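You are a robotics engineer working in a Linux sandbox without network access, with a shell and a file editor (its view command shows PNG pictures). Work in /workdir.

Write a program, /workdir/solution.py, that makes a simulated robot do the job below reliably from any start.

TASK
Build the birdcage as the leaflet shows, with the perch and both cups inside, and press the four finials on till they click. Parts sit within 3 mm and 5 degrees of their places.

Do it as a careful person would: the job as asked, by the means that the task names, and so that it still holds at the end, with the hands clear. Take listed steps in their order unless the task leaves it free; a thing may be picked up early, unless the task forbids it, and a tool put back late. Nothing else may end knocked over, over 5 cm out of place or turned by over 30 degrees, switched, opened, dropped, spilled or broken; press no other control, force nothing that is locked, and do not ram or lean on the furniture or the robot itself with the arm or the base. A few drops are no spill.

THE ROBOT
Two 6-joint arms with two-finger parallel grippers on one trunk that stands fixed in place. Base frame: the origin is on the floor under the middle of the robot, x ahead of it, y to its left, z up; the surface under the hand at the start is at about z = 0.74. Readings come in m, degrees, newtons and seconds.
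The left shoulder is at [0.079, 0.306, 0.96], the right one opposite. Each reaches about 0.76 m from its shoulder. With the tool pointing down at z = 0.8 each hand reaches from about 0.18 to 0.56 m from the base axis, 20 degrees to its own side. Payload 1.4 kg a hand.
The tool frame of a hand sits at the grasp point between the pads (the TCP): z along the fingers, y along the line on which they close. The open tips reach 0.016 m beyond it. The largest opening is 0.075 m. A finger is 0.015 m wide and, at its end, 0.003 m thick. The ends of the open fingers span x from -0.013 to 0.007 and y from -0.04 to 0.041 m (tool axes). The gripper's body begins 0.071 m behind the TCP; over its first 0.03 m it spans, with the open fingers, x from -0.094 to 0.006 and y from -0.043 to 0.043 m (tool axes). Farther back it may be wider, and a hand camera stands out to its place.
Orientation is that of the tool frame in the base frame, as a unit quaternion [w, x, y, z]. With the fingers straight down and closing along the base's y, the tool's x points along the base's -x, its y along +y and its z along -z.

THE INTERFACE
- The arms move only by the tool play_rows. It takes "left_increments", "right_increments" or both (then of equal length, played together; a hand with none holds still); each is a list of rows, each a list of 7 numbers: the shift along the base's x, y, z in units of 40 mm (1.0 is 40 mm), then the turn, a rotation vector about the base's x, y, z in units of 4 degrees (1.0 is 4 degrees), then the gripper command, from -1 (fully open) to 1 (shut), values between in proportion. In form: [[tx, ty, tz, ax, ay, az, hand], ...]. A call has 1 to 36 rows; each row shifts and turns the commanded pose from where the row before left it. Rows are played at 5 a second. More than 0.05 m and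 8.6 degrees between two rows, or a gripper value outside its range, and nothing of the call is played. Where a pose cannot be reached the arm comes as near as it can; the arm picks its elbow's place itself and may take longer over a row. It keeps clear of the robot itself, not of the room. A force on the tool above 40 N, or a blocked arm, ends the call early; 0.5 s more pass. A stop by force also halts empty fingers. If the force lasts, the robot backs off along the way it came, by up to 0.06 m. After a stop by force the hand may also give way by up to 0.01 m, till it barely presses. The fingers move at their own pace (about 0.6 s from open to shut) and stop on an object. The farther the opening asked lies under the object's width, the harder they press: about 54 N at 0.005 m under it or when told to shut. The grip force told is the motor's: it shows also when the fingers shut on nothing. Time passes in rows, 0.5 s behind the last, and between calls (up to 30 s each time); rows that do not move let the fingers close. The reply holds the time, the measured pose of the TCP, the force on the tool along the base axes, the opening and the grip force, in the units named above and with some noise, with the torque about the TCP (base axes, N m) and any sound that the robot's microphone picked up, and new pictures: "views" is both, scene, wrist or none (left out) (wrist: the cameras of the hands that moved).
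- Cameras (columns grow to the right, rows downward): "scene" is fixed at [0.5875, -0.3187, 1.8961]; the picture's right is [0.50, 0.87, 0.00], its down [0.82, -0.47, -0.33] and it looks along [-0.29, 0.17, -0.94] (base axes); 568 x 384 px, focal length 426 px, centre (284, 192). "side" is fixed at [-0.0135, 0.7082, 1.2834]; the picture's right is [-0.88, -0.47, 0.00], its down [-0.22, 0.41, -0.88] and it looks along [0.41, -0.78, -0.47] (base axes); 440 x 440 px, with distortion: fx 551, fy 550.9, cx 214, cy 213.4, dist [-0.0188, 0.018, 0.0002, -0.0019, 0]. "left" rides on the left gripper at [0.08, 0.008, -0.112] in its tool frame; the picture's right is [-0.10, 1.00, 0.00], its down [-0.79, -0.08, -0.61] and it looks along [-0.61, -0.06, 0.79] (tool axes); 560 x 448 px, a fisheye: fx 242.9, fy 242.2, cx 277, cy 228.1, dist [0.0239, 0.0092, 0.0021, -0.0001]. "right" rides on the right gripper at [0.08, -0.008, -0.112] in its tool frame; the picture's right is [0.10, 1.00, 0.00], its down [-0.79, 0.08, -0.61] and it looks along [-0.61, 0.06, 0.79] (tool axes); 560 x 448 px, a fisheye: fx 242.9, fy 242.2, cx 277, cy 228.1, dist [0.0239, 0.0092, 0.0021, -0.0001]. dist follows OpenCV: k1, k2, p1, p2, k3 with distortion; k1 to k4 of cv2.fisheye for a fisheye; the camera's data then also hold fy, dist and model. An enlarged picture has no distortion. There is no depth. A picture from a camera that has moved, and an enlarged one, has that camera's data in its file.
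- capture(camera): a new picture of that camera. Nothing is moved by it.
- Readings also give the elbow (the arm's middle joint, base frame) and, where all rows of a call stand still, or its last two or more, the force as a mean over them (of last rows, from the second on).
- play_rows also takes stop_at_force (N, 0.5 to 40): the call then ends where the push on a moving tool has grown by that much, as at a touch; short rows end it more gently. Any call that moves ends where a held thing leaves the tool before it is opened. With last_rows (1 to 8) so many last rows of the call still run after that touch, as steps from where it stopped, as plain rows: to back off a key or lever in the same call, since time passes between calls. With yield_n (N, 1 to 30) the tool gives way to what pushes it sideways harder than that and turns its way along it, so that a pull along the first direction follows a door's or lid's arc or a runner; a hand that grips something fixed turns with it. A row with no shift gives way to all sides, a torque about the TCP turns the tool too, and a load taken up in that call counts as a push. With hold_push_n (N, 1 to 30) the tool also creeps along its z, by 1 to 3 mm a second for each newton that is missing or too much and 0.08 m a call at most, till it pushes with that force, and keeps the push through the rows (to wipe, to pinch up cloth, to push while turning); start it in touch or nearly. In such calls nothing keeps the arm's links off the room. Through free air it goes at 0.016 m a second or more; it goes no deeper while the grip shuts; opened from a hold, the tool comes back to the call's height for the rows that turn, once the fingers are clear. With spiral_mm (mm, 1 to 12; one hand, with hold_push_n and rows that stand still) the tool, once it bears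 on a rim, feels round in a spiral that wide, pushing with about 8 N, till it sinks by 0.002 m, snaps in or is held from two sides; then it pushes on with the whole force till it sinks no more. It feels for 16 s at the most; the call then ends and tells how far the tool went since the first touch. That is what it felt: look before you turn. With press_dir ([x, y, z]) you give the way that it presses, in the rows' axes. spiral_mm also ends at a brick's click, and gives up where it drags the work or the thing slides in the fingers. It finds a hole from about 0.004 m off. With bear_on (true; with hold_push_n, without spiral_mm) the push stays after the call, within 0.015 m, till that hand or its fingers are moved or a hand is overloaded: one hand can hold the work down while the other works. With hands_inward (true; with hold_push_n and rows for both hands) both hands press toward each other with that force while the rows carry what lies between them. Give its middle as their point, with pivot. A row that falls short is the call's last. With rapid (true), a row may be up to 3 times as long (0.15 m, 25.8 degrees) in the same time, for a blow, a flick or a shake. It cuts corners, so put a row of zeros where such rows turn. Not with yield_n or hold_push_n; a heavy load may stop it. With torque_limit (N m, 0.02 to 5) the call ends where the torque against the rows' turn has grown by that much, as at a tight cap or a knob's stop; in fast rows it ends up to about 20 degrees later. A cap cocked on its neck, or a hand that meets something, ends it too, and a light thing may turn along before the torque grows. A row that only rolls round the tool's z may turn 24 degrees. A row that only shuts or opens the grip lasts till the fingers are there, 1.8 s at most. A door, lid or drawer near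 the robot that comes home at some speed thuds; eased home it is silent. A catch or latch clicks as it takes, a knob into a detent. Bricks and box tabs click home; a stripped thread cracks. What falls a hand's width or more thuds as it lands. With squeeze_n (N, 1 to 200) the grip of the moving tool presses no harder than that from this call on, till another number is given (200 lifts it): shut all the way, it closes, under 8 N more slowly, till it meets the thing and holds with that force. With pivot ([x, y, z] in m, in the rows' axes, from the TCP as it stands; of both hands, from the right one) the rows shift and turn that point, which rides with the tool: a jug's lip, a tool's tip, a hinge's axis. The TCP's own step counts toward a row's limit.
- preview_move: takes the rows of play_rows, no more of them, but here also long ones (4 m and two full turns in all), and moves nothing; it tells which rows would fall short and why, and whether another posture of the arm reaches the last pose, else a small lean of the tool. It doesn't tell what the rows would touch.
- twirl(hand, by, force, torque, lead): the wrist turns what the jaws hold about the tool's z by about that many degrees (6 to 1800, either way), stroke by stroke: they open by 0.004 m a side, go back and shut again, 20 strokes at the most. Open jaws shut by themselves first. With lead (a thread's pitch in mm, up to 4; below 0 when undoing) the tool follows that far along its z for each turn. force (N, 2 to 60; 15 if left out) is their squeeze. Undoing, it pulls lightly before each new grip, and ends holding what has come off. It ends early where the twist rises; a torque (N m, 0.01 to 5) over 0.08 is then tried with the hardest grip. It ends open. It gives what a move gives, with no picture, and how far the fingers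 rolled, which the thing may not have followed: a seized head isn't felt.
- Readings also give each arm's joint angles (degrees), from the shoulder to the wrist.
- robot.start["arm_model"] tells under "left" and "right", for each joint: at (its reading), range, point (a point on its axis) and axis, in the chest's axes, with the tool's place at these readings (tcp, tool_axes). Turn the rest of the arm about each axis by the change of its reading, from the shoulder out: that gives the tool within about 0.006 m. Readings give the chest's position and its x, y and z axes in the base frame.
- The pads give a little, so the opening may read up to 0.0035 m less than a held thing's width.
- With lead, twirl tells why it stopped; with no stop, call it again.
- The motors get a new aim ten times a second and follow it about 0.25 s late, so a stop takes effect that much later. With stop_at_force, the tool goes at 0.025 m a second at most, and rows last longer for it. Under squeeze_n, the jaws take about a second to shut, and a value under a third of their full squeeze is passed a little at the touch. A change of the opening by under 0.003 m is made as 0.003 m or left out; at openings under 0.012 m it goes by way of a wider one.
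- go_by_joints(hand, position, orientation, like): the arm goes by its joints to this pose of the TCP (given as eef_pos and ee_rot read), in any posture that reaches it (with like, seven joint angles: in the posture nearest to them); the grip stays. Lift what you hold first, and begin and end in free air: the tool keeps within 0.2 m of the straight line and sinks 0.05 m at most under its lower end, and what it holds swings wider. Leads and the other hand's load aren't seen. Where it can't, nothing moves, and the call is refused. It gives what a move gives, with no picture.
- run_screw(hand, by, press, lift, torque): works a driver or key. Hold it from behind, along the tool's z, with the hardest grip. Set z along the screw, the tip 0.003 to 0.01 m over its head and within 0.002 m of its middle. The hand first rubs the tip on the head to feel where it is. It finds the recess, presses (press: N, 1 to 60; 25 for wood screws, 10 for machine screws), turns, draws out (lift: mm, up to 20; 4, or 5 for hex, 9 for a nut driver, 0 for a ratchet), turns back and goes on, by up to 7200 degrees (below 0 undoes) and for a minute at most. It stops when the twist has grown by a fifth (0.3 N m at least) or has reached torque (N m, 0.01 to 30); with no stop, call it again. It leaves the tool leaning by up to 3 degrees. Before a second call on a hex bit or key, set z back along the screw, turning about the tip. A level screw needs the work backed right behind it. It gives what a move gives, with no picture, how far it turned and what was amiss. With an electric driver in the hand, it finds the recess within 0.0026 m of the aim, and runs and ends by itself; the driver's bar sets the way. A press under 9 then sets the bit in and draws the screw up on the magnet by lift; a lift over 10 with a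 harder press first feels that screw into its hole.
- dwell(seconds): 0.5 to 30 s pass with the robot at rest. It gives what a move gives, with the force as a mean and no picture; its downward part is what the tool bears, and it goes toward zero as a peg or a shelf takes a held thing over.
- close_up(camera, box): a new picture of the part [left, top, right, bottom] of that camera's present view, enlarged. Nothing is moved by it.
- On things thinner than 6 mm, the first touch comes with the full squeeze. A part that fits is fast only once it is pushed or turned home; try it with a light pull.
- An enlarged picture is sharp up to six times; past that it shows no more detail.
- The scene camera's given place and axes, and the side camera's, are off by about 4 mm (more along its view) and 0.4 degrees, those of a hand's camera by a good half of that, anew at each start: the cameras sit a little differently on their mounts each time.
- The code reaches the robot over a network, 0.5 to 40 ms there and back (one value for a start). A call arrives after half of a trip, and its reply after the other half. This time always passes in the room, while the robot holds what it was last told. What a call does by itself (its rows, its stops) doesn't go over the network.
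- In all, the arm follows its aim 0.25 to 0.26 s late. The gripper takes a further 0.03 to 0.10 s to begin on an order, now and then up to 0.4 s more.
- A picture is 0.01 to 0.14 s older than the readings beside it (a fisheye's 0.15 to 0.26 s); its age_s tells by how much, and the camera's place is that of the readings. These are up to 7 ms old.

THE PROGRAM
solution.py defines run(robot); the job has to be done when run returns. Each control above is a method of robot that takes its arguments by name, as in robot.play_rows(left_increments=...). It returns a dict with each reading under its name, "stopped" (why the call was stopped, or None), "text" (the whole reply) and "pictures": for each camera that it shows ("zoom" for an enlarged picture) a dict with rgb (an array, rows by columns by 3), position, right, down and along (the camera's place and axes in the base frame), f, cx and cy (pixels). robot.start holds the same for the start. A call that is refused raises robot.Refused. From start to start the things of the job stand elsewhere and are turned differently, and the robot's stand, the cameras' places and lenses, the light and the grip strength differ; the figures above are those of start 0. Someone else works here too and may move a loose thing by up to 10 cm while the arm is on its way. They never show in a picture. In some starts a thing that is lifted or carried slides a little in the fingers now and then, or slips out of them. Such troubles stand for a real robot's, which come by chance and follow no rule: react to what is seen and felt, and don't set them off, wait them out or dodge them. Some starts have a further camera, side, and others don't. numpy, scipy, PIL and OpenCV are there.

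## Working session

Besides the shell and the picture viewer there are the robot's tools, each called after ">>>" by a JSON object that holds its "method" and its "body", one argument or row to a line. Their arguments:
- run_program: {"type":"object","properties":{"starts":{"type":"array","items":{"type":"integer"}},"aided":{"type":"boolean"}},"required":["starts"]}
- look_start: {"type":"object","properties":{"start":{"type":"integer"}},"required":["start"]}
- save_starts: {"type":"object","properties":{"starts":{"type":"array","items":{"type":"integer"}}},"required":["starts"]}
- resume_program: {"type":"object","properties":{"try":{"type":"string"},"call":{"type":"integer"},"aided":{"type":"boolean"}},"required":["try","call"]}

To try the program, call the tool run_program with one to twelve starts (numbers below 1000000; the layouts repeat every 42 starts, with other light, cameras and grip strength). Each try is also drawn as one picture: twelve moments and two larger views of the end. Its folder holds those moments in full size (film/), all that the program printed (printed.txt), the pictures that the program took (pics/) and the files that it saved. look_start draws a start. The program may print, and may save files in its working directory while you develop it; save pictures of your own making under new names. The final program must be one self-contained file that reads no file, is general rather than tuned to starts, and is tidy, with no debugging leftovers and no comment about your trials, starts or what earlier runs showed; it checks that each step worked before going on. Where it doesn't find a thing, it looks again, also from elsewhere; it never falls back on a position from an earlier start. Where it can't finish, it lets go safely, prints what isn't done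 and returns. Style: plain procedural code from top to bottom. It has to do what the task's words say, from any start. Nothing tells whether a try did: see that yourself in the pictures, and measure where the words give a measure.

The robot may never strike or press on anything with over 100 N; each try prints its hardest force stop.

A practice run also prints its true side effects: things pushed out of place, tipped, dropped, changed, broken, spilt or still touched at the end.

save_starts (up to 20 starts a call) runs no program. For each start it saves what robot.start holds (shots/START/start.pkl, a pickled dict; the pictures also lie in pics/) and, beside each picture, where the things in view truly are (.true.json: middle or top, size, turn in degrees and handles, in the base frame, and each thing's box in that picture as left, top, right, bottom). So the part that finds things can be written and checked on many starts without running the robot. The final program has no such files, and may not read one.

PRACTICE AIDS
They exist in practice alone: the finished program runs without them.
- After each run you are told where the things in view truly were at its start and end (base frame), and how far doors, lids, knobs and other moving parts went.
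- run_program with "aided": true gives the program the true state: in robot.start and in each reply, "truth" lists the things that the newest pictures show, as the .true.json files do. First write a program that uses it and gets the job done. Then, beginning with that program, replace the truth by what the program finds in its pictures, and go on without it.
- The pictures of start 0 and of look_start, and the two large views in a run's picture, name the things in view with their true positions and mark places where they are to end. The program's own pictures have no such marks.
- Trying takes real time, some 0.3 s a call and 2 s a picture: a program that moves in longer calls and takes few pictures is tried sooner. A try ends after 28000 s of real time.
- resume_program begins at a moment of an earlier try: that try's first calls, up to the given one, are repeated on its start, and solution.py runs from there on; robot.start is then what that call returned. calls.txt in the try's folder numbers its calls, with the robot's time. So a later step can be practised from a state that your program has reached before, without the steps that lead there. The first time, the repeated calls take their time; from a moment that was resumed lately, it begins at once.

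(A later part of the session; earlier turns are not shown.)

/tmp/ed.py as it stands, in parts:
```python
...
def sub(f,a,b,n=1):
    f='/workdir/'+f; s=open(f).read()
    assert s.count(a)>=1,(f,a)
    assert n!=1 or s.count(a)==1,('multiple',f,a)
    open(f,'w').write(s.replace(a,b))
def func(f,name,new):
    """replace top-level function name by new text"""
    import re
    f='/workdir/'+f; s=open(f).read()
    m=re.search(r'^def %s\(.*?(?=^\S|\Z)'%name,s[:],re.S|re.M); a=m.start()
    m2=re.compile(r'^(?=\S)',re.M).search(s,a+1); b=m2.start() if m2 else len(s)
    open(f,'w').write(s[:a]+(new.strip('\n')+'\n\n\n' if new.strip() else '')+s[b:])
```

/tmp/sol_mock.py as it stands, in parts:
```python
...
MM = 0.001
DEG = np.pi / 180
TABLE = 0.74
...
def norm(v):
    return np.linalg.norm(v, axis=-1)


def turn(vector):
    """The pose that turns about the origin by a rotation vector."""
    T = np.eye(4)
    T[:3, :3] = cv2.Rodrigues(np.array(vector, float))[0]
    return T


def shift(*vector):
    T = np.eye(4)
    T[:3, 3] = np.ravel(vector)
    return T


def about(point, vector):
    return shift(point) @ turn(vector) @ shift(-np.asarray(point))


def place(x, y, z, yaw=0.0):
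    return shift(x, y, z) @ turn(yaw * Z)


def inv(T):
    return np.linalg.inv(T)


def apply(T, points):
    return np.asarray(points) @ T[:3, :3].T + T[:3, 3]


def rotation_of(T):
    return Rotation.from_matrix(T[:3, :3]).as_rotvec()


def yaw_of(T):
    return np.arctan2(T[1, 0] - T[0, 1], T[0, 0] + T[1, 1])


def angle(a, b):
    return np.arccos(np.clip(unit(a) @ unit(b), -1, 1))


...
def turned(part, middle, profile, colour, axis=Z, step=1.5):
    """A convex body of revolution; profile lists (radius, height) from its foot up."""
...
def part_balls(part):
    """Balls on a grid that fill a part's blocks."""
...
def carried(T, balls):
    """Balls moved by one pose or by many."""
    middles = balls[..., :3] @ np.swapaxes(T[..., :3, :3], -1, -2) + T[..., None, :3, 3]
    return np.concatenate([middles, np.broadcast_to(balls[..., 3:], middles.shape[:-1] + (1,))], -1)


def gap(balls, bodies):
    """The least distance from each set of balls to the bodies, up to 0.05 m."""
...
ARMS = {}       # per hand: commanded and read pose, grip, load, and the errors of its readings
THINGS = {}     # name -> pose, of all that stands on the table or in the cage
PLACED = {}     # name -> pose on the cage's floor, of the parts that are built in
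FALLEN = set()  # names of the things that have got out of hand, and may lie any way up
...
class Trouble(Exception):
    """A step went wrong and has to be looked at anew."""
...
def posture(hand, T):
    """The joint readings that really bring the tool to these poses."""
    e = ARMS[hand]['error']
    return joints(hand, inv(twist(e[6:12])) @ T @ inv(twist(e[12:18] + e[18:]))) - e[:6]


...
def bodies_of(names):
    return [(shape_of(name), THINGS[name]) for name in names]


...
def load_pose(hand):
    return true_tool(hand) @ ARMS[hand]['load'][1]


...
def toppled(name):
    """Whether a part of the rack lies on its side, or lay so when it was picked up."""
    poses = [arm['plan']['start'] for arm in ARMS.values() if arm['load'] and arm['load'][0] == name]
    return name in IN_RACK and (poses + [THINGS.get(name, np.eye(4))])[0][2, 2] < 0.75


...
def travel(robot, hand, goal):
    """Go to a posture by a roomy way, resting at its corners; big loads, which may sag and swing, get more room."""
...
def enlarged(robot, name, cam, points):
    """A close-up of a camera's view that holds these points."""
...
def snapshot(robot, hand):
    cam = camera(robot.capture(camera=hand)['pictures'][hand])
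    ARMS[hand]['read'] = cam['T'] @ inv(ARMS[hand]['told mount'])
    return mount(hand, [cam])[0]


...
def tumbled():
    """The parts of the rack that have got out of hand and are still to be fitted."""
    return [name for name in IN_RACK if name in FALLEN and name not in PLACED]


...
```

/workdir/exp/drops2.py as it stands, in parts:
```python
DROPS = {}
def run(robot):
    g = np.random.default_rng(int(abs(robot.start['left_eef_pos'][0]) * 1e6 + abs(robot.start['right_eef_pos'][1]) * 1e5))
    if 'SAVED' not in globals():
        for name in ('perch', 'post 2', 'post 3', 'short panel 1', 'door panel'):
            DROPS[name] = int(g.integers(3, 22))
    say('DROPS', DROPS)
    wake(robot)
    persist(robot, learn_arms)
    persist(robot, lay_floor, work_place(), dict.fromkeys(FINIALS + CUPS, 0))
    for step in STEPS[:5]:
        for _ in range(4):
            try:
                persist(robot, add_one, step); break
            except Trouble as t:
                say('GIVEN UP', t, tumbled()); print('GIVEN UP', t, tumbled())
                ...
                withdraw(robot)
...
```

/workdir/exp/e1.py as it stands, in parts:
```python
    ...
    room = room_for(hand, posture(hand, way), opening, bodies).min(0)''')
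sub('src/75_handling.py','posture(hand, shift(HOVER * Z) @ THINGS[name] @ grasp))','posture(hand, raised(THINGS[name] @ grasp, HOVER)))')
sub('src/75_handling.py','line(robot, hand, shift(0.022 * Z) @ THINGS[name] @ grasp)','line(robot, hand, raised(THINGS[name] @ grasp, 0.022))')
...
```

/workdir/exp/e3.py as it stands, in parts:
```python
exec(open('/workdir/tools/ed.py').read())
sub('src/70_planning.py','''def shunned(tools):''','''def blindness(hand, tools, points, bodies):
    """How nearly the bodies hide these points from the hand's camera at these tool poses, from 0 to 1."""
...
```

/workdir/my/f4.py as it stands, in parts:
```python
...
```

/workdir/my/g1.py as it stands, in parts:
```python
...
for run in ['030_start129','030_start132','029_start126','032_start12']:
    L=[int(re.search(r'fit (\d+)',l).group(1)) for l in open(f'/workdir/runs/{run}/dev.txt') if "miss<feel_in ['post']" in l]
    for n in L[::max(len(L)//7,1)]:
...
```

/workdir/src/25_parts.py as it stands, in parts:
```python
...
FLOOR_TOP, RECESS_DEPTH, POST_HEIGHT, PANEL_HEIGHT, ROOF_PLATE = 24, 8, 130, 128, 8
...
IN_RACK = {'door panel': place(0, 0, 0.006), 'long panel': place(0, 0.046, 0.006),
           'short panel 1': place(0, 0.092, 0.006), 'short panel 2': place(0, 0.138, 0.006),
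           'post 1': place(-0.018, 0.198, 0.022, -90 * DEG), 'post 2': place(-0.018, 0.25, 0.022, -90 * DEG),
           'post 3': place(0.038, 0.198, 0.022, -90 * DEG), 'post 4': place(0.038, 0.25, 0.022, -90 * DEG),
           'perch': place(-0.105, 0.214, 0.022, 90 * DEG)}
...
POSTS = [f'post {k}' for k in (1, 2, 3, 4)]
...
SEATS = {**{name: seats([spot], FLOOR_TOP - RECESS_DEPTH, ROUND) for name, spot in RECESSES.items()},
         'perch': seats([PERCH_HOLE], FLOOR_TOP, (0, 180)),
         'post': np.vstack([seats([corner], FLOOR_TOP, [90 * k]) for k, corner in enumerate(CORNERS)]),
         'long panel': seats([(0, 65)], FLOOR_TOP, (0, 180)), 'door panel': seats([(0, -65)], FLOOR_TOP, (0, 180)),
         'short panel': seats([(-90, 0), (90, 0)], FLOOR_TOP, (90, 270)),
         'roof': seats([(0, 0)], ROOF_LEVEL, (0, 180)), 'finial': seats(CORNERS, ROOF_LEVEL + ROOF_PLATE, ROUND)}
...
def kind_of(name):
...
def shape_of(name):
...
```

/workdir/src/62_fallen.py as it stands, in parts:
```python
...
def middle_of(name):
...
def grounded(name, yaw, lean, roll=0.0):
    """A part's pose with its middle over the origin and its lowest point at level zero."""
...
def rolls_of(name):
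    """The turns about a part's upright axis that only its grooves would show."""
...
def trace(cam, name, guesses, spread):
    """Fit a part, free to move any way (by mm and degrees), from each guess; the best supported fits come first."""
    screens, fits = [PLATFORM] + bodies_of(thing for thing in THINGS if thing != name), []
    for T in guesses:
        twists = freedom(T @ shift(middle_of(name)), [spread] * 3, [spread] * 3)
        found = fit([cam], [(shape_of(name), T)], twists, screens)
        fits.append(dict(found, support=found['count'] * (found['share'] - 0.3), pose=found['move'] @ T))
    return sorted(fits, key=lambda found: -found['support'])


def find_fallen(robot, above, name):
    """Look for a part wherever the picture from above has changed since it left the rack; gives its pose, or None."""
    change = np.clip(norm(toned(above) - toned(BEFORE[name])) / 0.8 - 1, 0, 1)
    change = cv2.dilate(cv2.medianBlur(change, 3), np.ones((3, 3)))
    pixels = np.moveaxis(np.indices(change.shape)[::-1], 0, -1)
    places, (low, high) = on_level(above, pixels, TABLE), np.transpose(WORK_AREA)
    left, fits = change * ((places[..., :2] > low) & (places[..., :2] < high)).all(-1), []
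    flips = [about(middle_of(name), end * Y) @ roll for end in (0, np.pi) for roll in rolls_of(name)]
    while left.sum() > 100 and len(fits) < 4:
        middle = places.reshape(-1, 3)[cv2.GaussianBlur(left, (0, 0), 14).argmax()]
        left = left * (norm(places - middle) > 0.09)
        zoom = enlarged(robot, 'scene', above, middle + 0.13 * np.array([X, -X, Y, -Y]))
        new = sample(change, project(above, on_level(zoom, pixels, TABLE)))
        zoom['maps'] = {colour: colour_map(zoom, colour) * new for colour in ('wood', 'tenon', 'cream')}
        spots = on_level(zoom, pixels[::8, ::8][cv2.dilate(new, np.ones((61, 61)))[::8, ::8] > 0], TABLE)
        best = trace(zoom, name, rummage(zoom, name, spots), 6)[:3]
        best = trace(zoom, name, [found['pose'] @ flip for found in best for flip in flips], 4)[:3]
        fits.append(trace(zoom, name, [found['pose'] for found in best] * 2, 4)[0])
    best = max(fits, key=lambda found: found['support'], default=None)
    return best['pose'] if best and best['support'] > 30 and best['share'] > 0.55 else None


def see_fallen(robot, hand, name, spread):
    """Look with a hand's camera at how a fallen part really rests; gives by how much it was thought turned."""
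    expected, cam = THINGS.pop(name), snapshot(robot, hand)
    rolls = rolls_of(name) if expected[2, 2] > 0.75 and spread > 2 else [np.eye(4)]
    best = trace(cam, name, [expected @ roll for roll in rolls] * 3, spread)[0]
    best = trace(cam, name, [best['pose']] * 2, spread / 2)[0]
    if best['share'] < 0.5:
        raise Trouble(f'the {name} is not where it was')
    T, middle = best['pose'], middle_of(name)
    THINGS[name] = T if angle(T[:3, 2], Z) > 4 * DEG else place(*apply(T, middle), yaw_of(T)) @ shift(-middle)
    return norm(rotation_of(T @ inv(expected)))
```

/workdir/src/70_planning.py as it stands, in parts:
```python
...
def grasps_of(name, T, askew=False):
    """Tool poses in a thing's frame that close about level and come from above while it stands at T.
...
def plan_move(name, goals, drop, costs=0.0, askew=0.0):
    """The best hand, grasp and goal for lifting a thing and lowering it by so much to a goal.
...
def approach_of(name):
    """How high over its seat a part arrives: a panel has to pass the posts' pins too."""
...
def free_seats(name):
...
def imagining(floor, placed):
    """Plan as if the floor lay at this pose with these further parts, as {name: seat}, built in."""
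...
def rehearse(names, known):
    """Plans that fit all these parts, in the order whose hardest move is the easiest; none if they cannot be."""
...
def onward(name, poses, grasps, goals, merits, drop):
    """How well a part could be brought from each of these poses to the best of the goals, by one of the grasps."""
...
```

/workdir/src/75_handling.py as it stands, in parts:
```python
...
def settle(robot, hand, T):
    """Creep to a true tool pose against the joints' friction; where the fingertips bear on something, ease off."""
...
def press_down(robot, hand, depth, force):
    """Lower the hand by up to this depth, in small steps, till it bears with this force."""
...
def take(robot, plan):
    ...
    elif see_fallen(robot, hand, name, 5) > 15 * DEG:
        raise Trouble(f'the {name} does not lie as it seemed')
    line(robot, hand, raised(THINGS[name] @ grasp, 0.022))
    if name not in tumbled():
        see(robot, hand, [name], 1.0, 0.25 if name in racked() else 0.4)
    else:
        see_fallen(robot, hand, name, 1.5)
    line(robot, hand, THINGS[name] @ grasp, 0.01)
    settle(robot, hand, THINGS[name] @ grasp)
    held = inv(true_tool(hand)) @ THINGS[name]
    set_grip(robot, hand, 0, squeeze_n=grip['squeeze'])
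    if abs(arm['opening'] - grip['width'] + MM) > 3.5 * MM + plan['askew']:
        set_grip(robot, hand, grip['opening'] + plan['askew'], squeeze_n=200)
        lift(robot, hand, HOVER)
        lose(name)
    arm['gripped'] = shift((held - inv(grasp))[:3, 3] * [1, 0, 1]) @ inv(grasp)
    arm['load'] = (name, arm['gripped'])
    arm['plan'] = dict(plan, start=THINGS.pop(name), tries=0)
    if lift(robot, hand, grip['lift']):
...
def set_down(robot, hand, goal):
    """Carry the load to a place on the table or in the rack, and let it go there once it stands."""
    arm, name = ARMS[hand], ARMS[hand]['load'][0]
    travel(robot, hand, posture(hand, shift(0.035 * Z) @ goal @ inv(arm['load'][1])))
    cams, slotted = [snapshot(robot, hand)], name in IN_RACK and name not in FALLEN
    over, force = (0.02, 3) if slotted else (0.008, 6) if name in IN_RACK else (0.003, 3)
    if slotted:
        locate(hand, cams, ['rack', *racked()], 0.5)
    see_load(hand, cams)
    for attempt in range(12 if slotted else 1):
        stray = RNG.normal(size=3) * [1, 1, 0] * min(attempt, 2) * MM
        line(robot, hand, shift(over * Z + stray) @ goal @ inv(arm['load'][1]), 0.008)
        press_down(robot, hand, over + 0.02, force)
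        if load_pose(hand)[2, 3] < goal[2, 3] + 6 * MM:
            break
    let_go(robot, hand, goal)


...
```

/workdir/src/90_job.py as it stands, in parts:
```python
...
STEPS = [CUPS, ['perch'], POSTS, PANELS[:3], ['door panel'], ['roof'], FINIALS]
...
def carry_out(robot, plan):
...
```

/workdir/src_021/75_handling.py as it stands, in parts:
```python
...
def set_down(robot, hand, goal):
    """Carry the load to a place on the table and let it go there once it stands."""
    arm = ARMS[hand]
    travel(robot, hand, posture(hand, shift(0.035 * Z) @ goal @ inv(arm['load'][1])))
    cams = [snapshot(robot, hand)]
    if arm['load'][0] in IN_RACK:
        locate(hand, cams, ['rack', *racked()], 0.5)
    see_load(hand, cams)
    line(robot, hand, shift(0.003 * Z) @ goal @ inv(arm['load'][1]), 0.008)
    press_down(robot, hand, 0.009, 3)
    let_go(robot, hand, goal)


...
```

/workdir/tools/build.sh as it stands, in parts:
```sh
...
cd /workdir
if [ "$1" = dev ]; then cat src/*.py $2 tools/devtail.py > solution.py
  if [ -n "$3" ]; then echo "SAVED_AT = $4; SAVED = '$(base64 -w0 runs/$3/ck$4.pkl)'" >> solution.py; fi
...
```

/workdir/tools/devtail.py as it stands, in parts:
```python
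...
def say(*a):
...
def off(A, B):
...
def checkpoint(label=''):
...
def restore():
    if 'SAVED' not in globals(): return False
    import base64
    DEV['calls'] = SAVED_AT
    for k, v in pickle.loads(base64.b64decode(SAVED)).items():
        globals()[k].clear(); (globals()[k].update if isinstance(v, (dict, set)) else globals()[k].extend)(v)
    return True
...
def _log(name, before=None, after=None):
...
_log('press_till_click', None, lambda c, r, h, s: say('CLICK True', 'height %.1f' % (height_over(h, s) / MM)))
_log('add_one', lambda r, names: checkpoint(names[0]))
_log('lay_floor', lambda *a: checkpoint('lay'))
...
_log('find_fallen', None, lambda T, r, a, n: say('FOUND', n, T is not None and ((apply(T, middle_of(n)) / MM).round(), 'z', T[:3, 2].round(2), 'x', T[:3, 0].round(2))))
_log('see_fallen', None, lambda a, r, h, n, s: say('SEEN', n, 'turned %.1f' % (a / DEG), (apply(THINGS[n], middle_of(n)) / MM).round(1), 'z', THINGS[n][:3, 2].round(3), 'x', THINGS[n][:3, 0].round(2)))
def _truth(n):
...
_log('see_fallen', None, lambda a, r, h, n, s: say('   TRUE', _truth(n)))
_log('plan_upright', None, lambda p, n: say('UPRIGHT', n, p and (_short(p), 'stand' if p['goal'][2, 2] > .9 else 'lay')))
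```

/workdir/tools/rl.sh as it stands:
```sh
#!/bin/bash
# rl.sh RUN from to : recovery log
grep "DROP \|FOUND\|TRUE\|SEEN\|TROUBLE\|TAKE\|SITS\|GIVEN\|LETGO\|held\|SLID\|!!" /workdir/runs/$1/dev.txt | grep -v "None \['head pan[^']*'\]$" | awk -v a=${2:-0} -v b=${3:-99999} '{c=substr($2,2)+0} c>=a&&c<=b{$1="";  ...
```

```bash
cd /workdir; sed -i "s/miss<feel_in/miss<g/" my/g1.py; timeout 550 python3 my/g1.py | tail -60
```

```text
030_start129 307 down 0.44 [0.68 0.67 0.49 0.54] [172, 137, 170, 205] OK
030_start129 307 down 0.95 [0.82 0.72 0.56 0.65] [130, 141, 145, 134] OK
030_start129 373 down 0.37 [0.69 0.65 0.65 0.69] [138, 100, 76, 114] WRONG
030_start129 442 down 0.30 [0.72 0.58 0.47 0.63] [155, 192, 152, 115] OK
030_start129 442 down 0.54 [0.87 0.9  0.77 0.75] [57, 50, 38, 45] WRONG
030_start129 517 down 0.26 [0.64 0.49 0.5  0.63] [126, 150, 134, 110] OK
030_start129 517 down 0.55 [0.67 0.71 0.61 0.59] [64, 49, 72, 87] WRONG
030_start129 557 down 0.44 [0.59 0.37 0.43 0.74] [69, 104, 88, 53] WRONG
030_start129 587 down 0.44 [0.68 0.48 0.39 0.61] [89, 124, 108, 73] OK
030_start129 617 down 0.69 [0.63 0.49 0.34 0.38] [84, 100, 122, 106] OK
030_start132 381 down 0.35 [0.78 0.54 0.42 0.61] [132, 162, 195, 165] OK
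030_start132 408 down 0.27 [0.7  0.51 0.45 0.69] [145, 189, 146, 102] OK
030_start132 408 down 0.40 [0.64 0.59 0.51 0.6 ] [88, 74, 62, 76] OK
030_start132 442 down 0.23 [0.68 0.48 0.46 0.66] [140, 169, 151, 122] OK
030_start132 442 down 0.49 [0.89 0.87 0.73 0.69] [39, 31, 51, 59] OK
030_start132 467 down 0.23 [0.6  0.68 0.45 0.44] [114, 83, 117, 147] WRONG
030_start132 467 down 0.90 [0.53 0.44 0.42 0.53] [122, 143, 128, 107] WRONG
030_start132 498 down 0.45 [0.68 0.69 0.58 0.59] [148, 127, 109, 130] WRONG
030_start132 519 down 0.40 [0.72 0.6  0.56 0.68] [173, 134, 113, 151] OK
030_start132 519 down 0.52 [0.75 0.66 0.67 0.74] [85, 71, 87, 101] OK
030_start132 550 down 0.66 [0.6  0.48 0.38 0.44] [84, 104, 125, 105] OK
030_start132 568 down 0.40 [0. 0. 0. 0.] [0, 0, 0, 0] OK
030_start132 627 down 0.64 [0.09 0.09 0.12 0.11] [80, 80, 88, 88] WRONG
029_start126 253 down 0.51 [0.78 0.71 0.53 0.63] [182, 144, 181, 219] OK
029_start126 288 down 0.50 [0.76 0.8  0.6  0.61] [199, 150, 199, 248] WRONG
029_start126 338 down 0.40 [0.67 0.65 0.63 0.66] [193, 170, 129, 152] OK
029_start126 385 down 0.44 [0.85 0.76 0.72 0.84] [147, 129, 110, 128] OK
029_start126 431 down 0.47 [0.72 0.47 0.39 0.59] [72, 98, 86, 61] OK
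029_start126 458 down 0.36 [0. 0. 0. 0.] [0, 0, 0, 0] OK
029_start126 513 down 0.76 [0.13 0.1  0.12 0.11] [72, 82, 90, 81] OK
029_start126 577 down 0.70 [0.12 0.13 0.12 0.11] [83, 76, 85, 92] WRONG
032_start12 956 down 0.30 [0.75 0.68 0.55 0.62] [130, 114, 143, 159] OK
032_start12 963 down 0.30 [0.67 0.57 0.47 0.55] [119, 102, 131, 148] OK
032_start12 970 down 0.26 [0.74 0.6  0.47 0.68] [142, 178, 143, 106] OK
032_start12 970 down 0.54 [0.97 0.9  0.85 0.92] [68, 62, 48, 54] OK
032_start12 977 down 0.26 [0.77 0.61 0.51 0.69] [137, 174, 140, 103] OK
032_start12 977 down 0.52 [0.8  0.8  0.69 0.72] [68, 62, 48, 54] OK
032_start12 1630 down 0.38 [0.87 0.83 0.68 0.75] [218, 178, 140, 180] OK
032_start12 1637 down 0.38 [0.65 0.62 0.62 0.61] [168, 132, 89, 125] OK
032_start12 1637 down 0.91 [0.79 0.64 0.55 0.69] [101, 117, 117, 101] OK
032_start12 1644 down 0.53 [0.62 0.56 0.42 0.49] [123, 107, 137, 153] OK
032_start12 1644 down 0.62 [0.76 0.73 0.75 0.81] [69, 64, 49, 54] WRONG
032_start12 1651 down 0.53 [0.65 0.55 0.46 0.55] [123, 106, 132, 149] OK
032_start12 1651 down 0.59 [0.68 0.61 0.57 0.68] [68, 63, 48, 53] OK
```

```bash
cd /workdir; python3 - <<'EOF'
exec(open('/workdir/tools/ed.py').read())
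func('src/70_planning.py','plan_upright','''
def crowding(name, poses):
    """How near a part would come to other things at these poses: 0 in the open, 1 when it all but touches them."""
    balls = carried(poses, part_balls(shape_of(name)))
    room = np.minimum(gap(balls, bodies_of(thing for thing in THINGS if thing != name)), balls[..., 0].min(1) - 0.19)
    return (0.05 - room) / 0.04


def open_places(name, lean, roll):
    poses = np.array([place(x, y, TABLE, yaw * DEG) for x in np.arange(0.26, 0.55, 0.04)
                      for y in np.arange(-0.5, 0.51, 0.04) for yaw in range(0, 360, 30)]) @ grounded(name, 0, lean, roll)
    return poses[crowding(name, poses) < 0.75]


def stands_for(name):
    """Where a fallen part can be stood, and at what cost: on the table or, a panel, corner first in a free slot."""
    if name not in PANELS:
        stands = open_places(name, 0, 0)
        return stands, crowding(name, stands)
    slant = shift(shape_of(name)['blocks'][0, 1, 0] * np.sin(4 * DEG) * Z) @ turn(4 * DEG * Y)
    return np.array([THINGS['rack'] @ IN_RACK[slot] @ turn(yaw * Z) @ slant
                     for slot in PANELS if slot not in racked() for yaw in (0, np.pi)]), 0


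def plan_upright(name):
    """Stand a fallen part where it can be taken as usual; if it lies awkwardly for that, first lay it handier."""
    (stands, cost), floor = stands_for(name), THINGS['floor']
    goals = floor @ np.vstack(SEATS[kind_of(name)][free_seats(name)])
    with imagining(floor, {name: np.eye(4)}):
        grasps = grasps_of(name, np.eye(4))[::3]
        merits = onward(name, stands, grasps[np.abs(grasps[:, 2, 2]) > 0.7], goals, 0.8, approach_of(name)) - cost
    stands, merits = stands[merits > -1], merits[merits > -1]
    plan = plan_move(name, stands, 0.03, 1.5 * (0.8 - merits)) if len(stands) else None
    if plan and plan['score'] > 0.5 or not toppled(name) or not len(stands):
        return plan
    roll = 90 * DEG * round(np.arctan2(THINGS[name][2, 0], THINGS[name][2, 1]) / (90 * DEG))
    laid = np.vstack([THINGS[name][None], open_places(name, 90 * DEG, roll)])
    grasps = grasps_of(name, grounded(name, 0, 90 * DEG, roll))
    merits = onward(name, laid, grasps, stands, merits, 0.03) - crowding(name, laid)
    better = merits > max(merits[0] + 0.2, -1)
    return better.any() and plan_move(name, laid[better], 0.03, -2 * merits[better]) or plan
''')
func('src/90_job.py','add_one','''
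def plans_for(names):
    """Moves toward fitting these parts of the rack, best first: what has fallen is set upright when there is room."""
    def fittings(names):
        return [dict(plan, seat=inv(THINGS['floor']) @ plan['goal']) for plan in rehearse(names, {})]

    if all(angle(THINGS[name][:3, 2], Z) < 12 * DEG for name in tumbled()):
        yield from fittings(names)
    yield from map(plan_upright, tumbled())
    yield from fittings([name for name in names if name not in FALLEN])


def add_one(robot, step):
    """One move toward fitting these parts; true when all of them are in."""
    names = [name for name in step if name not in PLACED]
    if not names:
        return True
    plans = plans_for(names) if names[0] in IN_RACK else map(plan_small, sorted(names, key=lies, reverse=True))
    plan = next(filter(None, plans), None)
    if not plan:
        raise Trouble('out of reach: ' + ', '.join(names))
    carry_out(robot, plan)
    return False
''')
sub('src/75_handling.py',"""    cams, slotted = [snapshot(robot, hand)], name in IN_RACK and name not in FALLEN
""","""    cams = [snapshot(robot, hand)]
    slotted = name in IN_RACK and gap(carried(goal, np.array([[0, 0, -MM, 0]])), bodies_of(['rack'])) < 0
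""")
sub('src/75_handling.py',"""    settle(robot, hand, THINGS[name] @ grasp)
    held =""","""    settle(robot, hand, THINGS[name] @ grasp)
    press_down(robot, hand, 0.002 * toppled(name), 4)
    held =""")
func('src/62_fallen.py','see_fallen','''
def see_fallen(robot, hand, name, spread):
    """Look with a hand's camera at how a fallen part really rests; gives by how much it was thought turned."""
    expected, cam = THINGS.pop(name), snapshot(robot, hand)
    best = trace(cam, name, [trace(cam, name, [expected] * 3, spread)[0]['pose']], spread / 2)[0]
    if best['share'] < 0.4:
        raise Trouble(f'the {name} is not where it was')
    T, middle = best['pose'], middle_of(name)
    if name in POSTS and T[2, 2] > 0.75 and spread > 2:     # a close-up of its top shows where its grooves are
        top = enlarged(robot, hand, cam, apply(T, POST_HEIGHT * MM * Z) + 0.013 * np.vstack([np.eye(3), -np.eye(3)]))
        T = trace(top, name, [T @ roll for roll in rolls_of(name)], 0.3)[0]['pose']
    THINGS[name] = T if angle(T[:3, 2], Z) > 4 * DEG else place(*apply(T, middle), yaw_of(T)) @ shift(-middle)
    return norm(rotation_of(T @ inv(expected)))
''')
sub('src/62_fallen.py',"""        fits.append(dict(found, support=found['count'] * (found['share'] - 0.3), pose=found['move'] @ T))
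""","""        support = found['count'] * (found['share'] - 0.35) * (1 + 0.1 * T[2, 2])        # upright is likelier
        fits.append(dict(found, support=support, pose=found['move'] @ T))
""")
sub('src/62_fallen.py',"""    flips = [about(middle_of(name), end * Y) @ roll for end in (0, np.pi) for roll in rolls_of(name)]
""","""    ends = np.arange(0, 360, 90 if name in PANELS else 180) * DEG
    flips = [about(middle_of(name), end * Y) @ roll for end in ends for roll in rolls_of(name)]
""")
sub('src/62_fallen.py',"best['support'] > 30","best['support'] > 25")
sub('tools/devtail.py',"checkpoint(names[0]))","checkpoint((names + ['none'])[0]))")
EOF
tools/build.sh; python3 tools/lint.py; timeout 550 python3 my/f4.py; grep CHECKPOINT runs/032_start12/dev.txt | tail -22 | awk '{printf "%s %s%s%s; ", $2,$4,$5,$6}'; echo; grep CHECKPOINT runs/032_start7/dev.txt | awk '{printf "%s %s%s%s; ", $2,$4,$5,$6}'
```

```text
2306 solution.py
unused top: ['run']
grip_of shadows {'lift'}
search_by_hand shadows {'spot'}
line 1668 121
triple blanks 0 ends ' PLACED))\n    withdraw(robot)\n'
start1 perch NONE 6s
start1 short panel 2 left 3.93 [ -2.  59.  66.  31.   9. -26.] [ 29.  54.  74.  27.  11. -28.] [0.57 0.56 0.74] laid 2s
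start1 short panel 2 left 2.73 [ 10.  51.  91.  -1.  33. -39.] [ 19.  50.  86.  58. -40. -66.] [0.4  0.26 0.75] up 0s
    then [np.float64(3.89)]
start1 long panel left 3.19 [-17.  13. 116.  27.  -4. -18.] [-21.  21. 104.  38.   3. -21.] [0.4  0.16 0.75] up 0s
    then [np.float64(3.83)]
start1 door panel left 2.33 [-57.  36.  99.  39.  17.  79.] [-13.  42.  87.  40. -38.  74.] [0.4  0.12 0.75] up 0s
    then [np.float64(3.5)]
start13 perch NONE 5s
start13 short panel 2 left 2.55 [-53.  47. 114.  54.  29.  33.] [ -4.  14. 122.  40. -37.  84.] [0.41 0.21 0.75] up 0s
    then [np.float64(3.86)]
start13 long panel left 3.77 [-52.  41.  87.  22. -24.  38.] [ 34.  42. 102.  33.   1. -87.] [0.53 0.44 0.74] laid 2s
start13 long panel NONE 2s
start13 door panel left 2.99 [-44.  49.  73.  31. -27.  45.] [ 53.  23. 135.  18.   1. -68.] [0.37 0.44 0.74] laid 2s
start13 door panel left 2.21 [ 56.  64.  71.  57. -30. -60.] [-22.  13. 136.   1. -52.  52.] [0.4  0.07 0.75] up 0s
    then [np.float64(3.76)]
start8 post 4 left 3.97 [  9.  62.  67.  14.  12. -19.] [ -5.  16. 151.  10. -41.  81.] [0.26 0.25 0.75] laid 9s
start8 post 4 right 2.94 [ 61.  50.  92.  -0.  26. -19.] [ 39.  48.  97.  52. -42. -71.] [ 0.42 -0.22  0.75] up 7s
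    then [np.float64(4.0)]
start8 post 2 left 4.27 [-12.  23. 137.  22.   2.  14.] [25. 48. 91. 44. -1. 52.] [0.44 0.47 0.75] laid 8s
start8 post 2 left 2.94 [ 42.  37. 117.  11. -43.  62.] [ 31.  33. 134.  41. -38. -53.] [0.26 0.26 0.75] up 7s
    then [np.float64(3.99)]
#592 post1; #618 post1; #640 post1; #680 post1; #723 post1; #723 longpanel; #779 longpanel; #805 longpanel; #821 longpanel; #837 longpanel; #860 longpanel; #875 longpanel; #913 longpanel; #942 longpanel; #996 longpanel; #996 doorpanel; #1021 doorpanel; #1057 doorpanel; #1092 doorpanel; #1128 doorpanel; #1161 doorpanel; #1196 doorpanel; 
#30 lay; #55 lay; #90 lay; #115 lay; #141 lay; #166 lay; #201 lay; #225 lay; #251 lay; #283 lay; #283 seedcup; #320 seedcup; #361 seedcup; #361 perch; #384 perch; #407 perch; #428 perch; #449 perch; #469 perch; #490 perch; #511 perch; #547 perch; #547 post1; #586 post1; #631 post1; #655 post1; #676 post1; #698 post1; #740 post1; #765 post1; #786 post1; #828 post1; #828 longpanel; #884 longpanel; #907 longpanel; #1205 longpanel; #1260 longpanel; #1260 doorpanel; #1288 doorpanel; #1322 doorpanel; #1355 doorpanel; #1389 doorpanel; #1424 doorpanel; #1446 doorpanel; #1482 doorpanel; #1504 doorpanel; #1527 doorpanel; #1710 doorpanel; 
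```

```bash
cd /workdir; python3 - <<'EOF'
exec(open('/workdir/tools/ed.py').read())
func('src/70_planning.py','open_places','''
def open_places(name, lean, roll):
    spots = itertools.product(np.arange(0.26, 0.55, 0.04), np.arange(-0.5, 0.51, 0.04), range(0, 360, 30))
    poses = np.array([place(x, y, TABLE, yaw * DEG) for x, y, yaw in spots]) @ grounded(name, 0, lean, roll)
    return poses[crowding(name, poses) < 0.75]
''')
EOF
sed -e "s/    if 'SAVED' not in globals():/    DROPS.update(LATER)\n    if 'SAVED' not in globals():/" exp/drops2.py > exp/drops3.py; echo "LATER = {'door panel': 6}" >> exp/drops3.py
cat >> tools/devtail.py <<'EOF'
_log('press_down', None, lambda _, r, h, d, f: ARMS[h]['load'] and ARMS[h]['load'][0] in FALLEN and 'seat' not in ARMS[h]['plan'] and say('   DOWN', off(load_pose(h), ARMS[h]['plan']['goal']), ARMS[h]['force']))
_log('lose', lambda n: say('LOSE', n, [a['opening'] for a in ARMS.values()]))
EOF
sed -i 's/SLID\\|/SLID\\|DOWN\\|LOSE\\|/' tools/rl.sh
tools/build.sh dev exp/drops3.py 032_start12 805
```

```text
2477 solution.py
```

>>> {"method": "resume_program", "body": {
  "try": "032_start12",
  "call": 805,
  "aided": true
}}

```text
start 12: the program ran to its end; ended at 1871 s after 393 calls; force stops 0; side effects: none; picture: runs/033_start12/film.png
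truly, at the start (base frame, m): cage floor middle [0.536, -0.002, 0.752], turned -96.0 degrees; grooved post middle [0.487, 0.421, 0.829], turned -90.0 degrees; grooved post middle [0.543, 0.421, 0.829], turned -90.0 degrees; grooved post middle [0.487, 0.369, 0.829], turned -90.0 degrees; grooved post middle [0.543, 0.369, 0.829], turned -90.0 degrees; perch middle [0.4, 0.385, 0.787], turned -90.0 degrees; seed cup middle [0.317, 0.102, 0.756], turned -23.0 degrees; water cup middle [0.501, -0.155, 0.756], turned 21.0 degrees; short panel middle [0.505, 0.309, 0.81], turned 0.0 degrees; short panel middle [0.505, 0.263, 0.81], turned 0.0 degrees; long plain panel middle [0.505, 0.217, 0.81], turned 0.0 degrees; door panel middle [0.505, 0.171, 0.81], turned 0.0 degrees; cage roof middle [0.449, -0.374, 0.78], turned 163.0 degrees; finial middle [0.305, 0.017, 0.749], turned -68.0 degrees; finial middle [0.632, -0.207, 0.749], turned -57.0 degrees; finial middle [0.31, -0.142, 0.749], turned -6.0 degrees
truly, at the end (base frame, m): cage floor middle [0.325, 0.043, 0.752], turned -180.0 degrees; grooved post middle [0.415, -0.021, 0.831], turned 89.0 degrees; grooved post middle [0.415, 0.109, 0.831], turned -180.0 degrees; grooved post middle [0.235, -0.022, 0.831], turned 0.0 degrees; grooved post middle [0.235, 0.108, 0.831], turned -91.0 degrees; perch middle [0.326, 0.026, 0.789], turned -180.0 degrees; seed cup middle [0.376, 0.071, 0.772], turned 12.0 degrees; water cup middle [0.275, 0.071, 0.772], turned 171.0 degrees; short panel middle [0.235, 0.043, 0.828], turned -90.0 degrees; short panel middle [0.416, 0.043, 0.828], turned -90.0 degrees; long plain panel middle [0.326, -0.022, 0.828], turned 0.0 degrees; door panel middle [0.325, 0.109, 0.828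], turned -180.0 degrees; cage roof middle [0.449, -0.374, 0.78], turned 163.0 degrees; finial middle [0.248, -0.24, 0.752], turned -90.0 degrees; finial middle [0.324, -0.518, 0.752], turned -166.0 degrees; finial middle [0.289, -0.161, 0.752], turned -81.0 degrees
clock 1871.2 calls 1198 cpu 230
```

```bash
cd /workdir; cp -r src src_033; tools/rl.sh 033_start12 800
```

```text
#805 TAKE short panel 1 right .82 [16 76 39 57 47 -59]>[28 46 101 7 -36 50] to [595 -132 744]/-120
#807 SEEN short panel 1 turned 4.5 [487.6 -39.4 759.2] z [-.078 -.994 .08 ] x [.98 -.09 -.2 ]
#807 TRUE [([491, -37, 756]), -5.0, 90)]
#807 TROUBLE the right arm cannot reach so far
#807 TAKE short panel 1 left 1.51 [-32 61 59 66 -10 -114]>[42 47 91 39 0 15] to [395 532 744]/-60
#812 SEEN short panel 1 turned 4.1 [484.8 -35.9 756.1] z [-.091 -.996 .01 ] x [.97 -.09 -.2 ]
#814 SEEN short panel 1 turned .3 [484.1 -38.6 756.8] z [-.095 -.996 .005] x [.97 -.09 -.2 ]
#822 LOSE short panel 1 [.018, .018]
#822 TROUBLE the short panel 1 is not where it was
#830 TRUE [([495, -37, 744]), -3.0, 90)]
#834 FOUND short panel 1 ([490, -38, 744]), 'z', [-.05, -1 , 0 ]), 'x', [1 , -.05, 0 ]))
#834 TAKE short panel 1 right 2.96 [21 69 54 37 41 -57]>[23 50 94 7 -33 44] to [595 -132 744]/-120
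#836 SEEN short panel 1 turned .7 [491.7 -38.5 743.3] z [-.045 -.999 .01 ] x [1 -.04 .01]
#838 SEEN short panel 1 turned .3 [489.3 -38.1 742.2] z [-.043 -.999 .008] x [1 -.04 .01]
#845 held .0085 [-5 -1.6 -1.3]
#854 DOWN [4.2 -1.5 .2] [-.1 -1.2 -.3] [-2.3 .2 7.2]
#854 LETGO short panel 1 [4.2 -1.5 .2] [-.1 -1.2 -.3] [-2.3 .2 7.2]
#858 SEEN short panel 1 turned .2 [543.1 -98.9 744.4] z [-.865 .501 -.002] x [-.5 -.87 -0 ]
#858 TRUE [([550, -101, 744]), -120.0, 90)]
#860 TAKE short panel 2 left 3.75 [1 23 107 17 -1 3]>[-51 -2 132 22 -19 36] to [233 41 764]/-90
#867 held .007 [-.5 -.3 -2.4]
#920 LETGO short panel 2 [-1.3 -.5 -1 ] [-.4 .2 -.1] [-.5 4.3 13.1]
#924 SITS short panel 2
#924 TAKE short panel 1 left 2.23 [-36 62 71 -1 3 -2]>[11 49 92 52 -43 -72] to [500 216 750]/-0
#929 SEEN short panel 1 turned .4 [547.2 -103.6 744.2] z [-.867 .497 -.001] x [-.5 -.87 0 ]
#931 SEEN short panel 1 turned .3 [547.2 -103.8 744.6] z [-.865 .502 0 ] x [-.5 -.86 0 ]
#938 held .0085 [-.4 -.3 -2.2]
#952 DOWN [-.7 -1 -7 ] [-.6 -.2 -.2] [-2.8 .2 3.5]
#952 LETGO short panel 1 [-.7 -1 -7 ] [-.6 -.2 -.2] [-2.8 .2 3.5]
#955 SEEN short panel 1 turned 7.4 [501.8 214.4 811.1] z [.008 -.113 .994] x [1 -.01 -.01]
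#955 TRUE [([507, 209, 810]), .0, 8)]
#955 TAKE short panel 1 left 2.81 [-16 20 120 -6 14 -5]>[-26 25 104 25 -41 57] to [414 41 764]/-90
#959 SEEN short panel 1 turned 2.5 [501.2 208.9 811.7] z [.013 -.153 .988] x [1 .01 -.01]
#961 SEEN short panel 1 turned .1 [500.7 206.1 811.1] z [.011 -.153 .988] x [1 .01 -.01]
#966 held .007 [.8 -.9 -.4]
#972 SLID short panel 1 [0 -4.5 1.5] [-2.5 -.1 -.3]
#1006 LETGO short panel 1 [-.9 -1.6 -1.8] [-.5 .2 -.1] [-1.1 2.4 8.6]
#1010 SITS short panel 1
#1015 TAKE door panel left 3.77 [-19 27 101 21 9 -14]>[-43 1 128 25 20 -37] to [322 106 764]/-0
#1023 held .007 [.1 .4 -3 ]
#1023 DROP door panel 6 [509 196 947]/-0
#1024 !! play_rows None ['heard: thud']
#1025 TROUBLE the door panel slipped out of the fingers
#1032 TRUE [([564, 87, 754]), 15.0, 99)]
#1036 FOUND door panel ([560, 87, 753]), 'z', [.26, -.95, -.16]), 'x', [.96, .26, 0 ]))
#1036 TAKE door panel left 3.11 [-30 56 69 45 -9 46]>[32 45 92 39 20 -86] to [372 445 744]/-150
#1038 SEEN door panel turned .4 [560.3 85 752.3] z [.256 -.955 -.151] x [.97 .26 0 ]
#1040 SEEN door panel turned .2 [559.5 84.9 753 ] z [.256 -.955 -.153] x [.97 .26 -0 ]
#1047 LOSE door panel [.018, .0185]
#1047 TROUBLE the door panel is not where it was
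#1054 TRUE [([561, 82, 753]), 14.0, 98)]
#1058 FOUND door panel ([556, 82, 753]), 'z', [.23, -.96, -.14]), 'x', [.97, .24, -0 ]))
#1058 TAKE door panel left 2.69 [-32 59 64 46 -10 46]>[35 45 92 38 20 -83] to [372 445 744]/-150
#1060 SEEN door panel turned .2 [556.5 79.9 751.2] z [.232 -.963 -.139] x [.97 .23 0 ]
#1062 SEEN door panel turned .1 [556.7 79.6 752.2] z [.23 -.963 -.138] x [.97 .23 0 ]
#1066 held .0088 [-.3 0 -2.3]
#1070 SLID door panel [-.5 1.4 -18.9] [10.6 5.9 .2]
#1074 DOWN [.4 -.1 1.8] [.1 .3 .3] [-.6 .5 9.5]
#1074 LETGO door panel [.4 -.1 1.8] [.1 .3 .3] [-.6 .5 9.5]
#1078 SEEN door panel turned .4 [340.7 498.5 742.6] z [-.502 .865 .006] x [-.87 -.5 0 ]
#1078 TRUE [([346, 498, 744]), -149.0, 90)]
#1078 TAKE door panel left 1.82 [43 54 82 54 -43 110]>[12 48 101 44 -43 -72] to [502 216 752]/-0
#1080 SEEN door panel turned .5 [339.5 498.5 742.5] z [-.505 .863 .014] x [-.86 -.51 0 ]
#1082 SEEN door panel turned .2 [338.7 498.9 742.2] z [-.506 .862 .01 ] x [-.86 -.51 0 ]
#1088 held .0088 [2.6 2.5 -2.4]
#1100 DOWN [-2 -3.5 1.4] [-1.2 -.1 -.5] [-3.8 -.6 4.6]
#1100 LETGO door panel [-2 -3.5 1.4] [-1.2 -.1 -.5] [-3.8 -.6 4.6]
#1104 TROUBLE the door panel is not where it was
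#1111 TRUE [([502, 230, 763]), 19.0, 90)]
#1115 FOUND door panel ([498, 230, 762]), 'z', [-.32, .95, 0 ]), 'x', [-.95, -.32, -0 ]))
#1115 TAKE door panel left 2.70 [7 55 75 36 -44 76]>[5 39 104 43 -45 -81] to [502 170 752]/-0
#1117 SEEN door panel turned .5 [497.7 229.2 761.6] z [-.313 .95 .008] x [-.95 -.31 -0 ]
#1119 SEEN door panel turned .3 [496.5 229.4 760.6] z [-.311 .95 .006] x [-.95 -.31 0 ]
#1125 held .0088 [4.5 1.4 -1.5]
#1137 DOWN [-3.8 -4.5 0 ] [-1.1 .1 -.7] [-2.2 1.3 3.8]
#1137 LETGO door panel [-3.8 -4.5 0 ] [-1.1 .1 -.7] [-2.2 1.3 3.8]
#1140 SEEN door panel turned 8.2 [499.2 165.1 809.6] z [.009 -.129 .992] x [1 -0 -.01]
#1140 TRUE [([506, 163, 810]), 180.0, 8)]
#1140 TAKE door panel left 2.58 [-23 31 95 26 16 -15]>[-43 2 128 24 19 -37] to [322 106 764]/-0
#1144 SEEN door panel turned 1.0 [501.9 163.8 809.6] z [0 -.143 .99 ] x [1 0 -0]
#1146 SEEN door panel turned .2 [501.5 161.6 808.1] z [-.001 -.143 .99 ] x [1 -0 0]
#1150 held .007 [.2 .6 -2.2]
#1191 LETGO door panel [2.2 1.6 -1.7] [.4 -.7 .2] [-4.2 .8 15.3]
#1195 SITS door panel
```

```bash
cd /workdir; python3 - <<'EOF'
exec(open('/workdir/tools/ed.py').read())
func('src/70_planning.py','stands_for','''
def stands_for(name):
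    """Where a fallen part can be stood, and at what cost: a panel in a free slot, another part on the table."""
    if name in PANELS:
        slots = [THINGS['rack'] @ IN_RACK[slot] for slot in PANELS if slot not in racked()]
        return np.array([T @ turn(yaw * Z) for T in slots for yaw in (0, np.pi)]), 0
    stands = open_places(name, 0, 0)
    return stands, crowding(name, stands)
''')
sub('src/75_handling.py',"""    travel(robot, hand, posture(hand, shift(0.035 * Z) @ goal @ inv(arm['load'][1])))
    cams = [snapshot(robot, hand)]
    slotted = name in IN_RACK and gap(carried(goal, np.array([[0, 0, -MM, 0]])), bodies_of(['rack'])) < 0
    over, force = (0.02, 3) if slotted else (0.008, 6) if name in IN_RACK else (0.003, 3)
""","""    slotted = name in IN_RACK and gap(carried(goal, np.array([[0, 0, -MM, 0]])), bodies_of(['rack'])) < 0
    over, force = (0.02, 3) if slotted else (0.008, 6) if name in IN_RACK else (0.003, 3)
    if slotted and toppled(name):       # the corner under the fingers goes in first
        stile = inv(arm['load'][1])[0, 3]
        goal = goal @ about(stile * X, np.sign(stile) * 3.5 * DEG * Y)
    travel(robot, hand, posture(hand, shift(0.035 * Z) @ goal @ inv(arm['load'][1])))
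    cams = [snapshot(robot, hand)]
""")
sub('tools/devtail.py',"_log('lose', lambda n: say('LOSE', n, [a['opening'] for a in ARMS.values()]))","_log('set_grip', None, lambda _, r, h, o: o == 0 and say('   SHUT', ARMS[h]['opening'], ARMS[h]['force']))")
EOF
sed -i 's/LOSE/SHUT/' tools/rl.sh
cat > exp/drops4.py <<'EOF'
DROPS = {}
_run0 = run
def run(robot):
    g = np.random.default_rng(int(abs(robot.start['left_eef_pos'][0]) * 1e6 + abs(robot.start['right_eef_pos'][1]) * 1e5))
    for name in ('post 1', 'post 4', PANELS[g.integers(3)], 'door panel'):
        DROPS[name] = int(g.integers(2, 14))
    say('DROPS', DROPS)
    del STEPS[5:]
    _run0(robot)
EOF
tools/build.sh; python3 tools/lint.py; tools/build.sh dev exp/drops4.py
```

```text
2308 solution.py
unused top: ['run']
grip_of shadows {'lift'}
search_by_hand shadows {'spot'}
triple blanks 0 ends ' PLACED))\n    withdraw(robot)\n'
2462 solution.py
```

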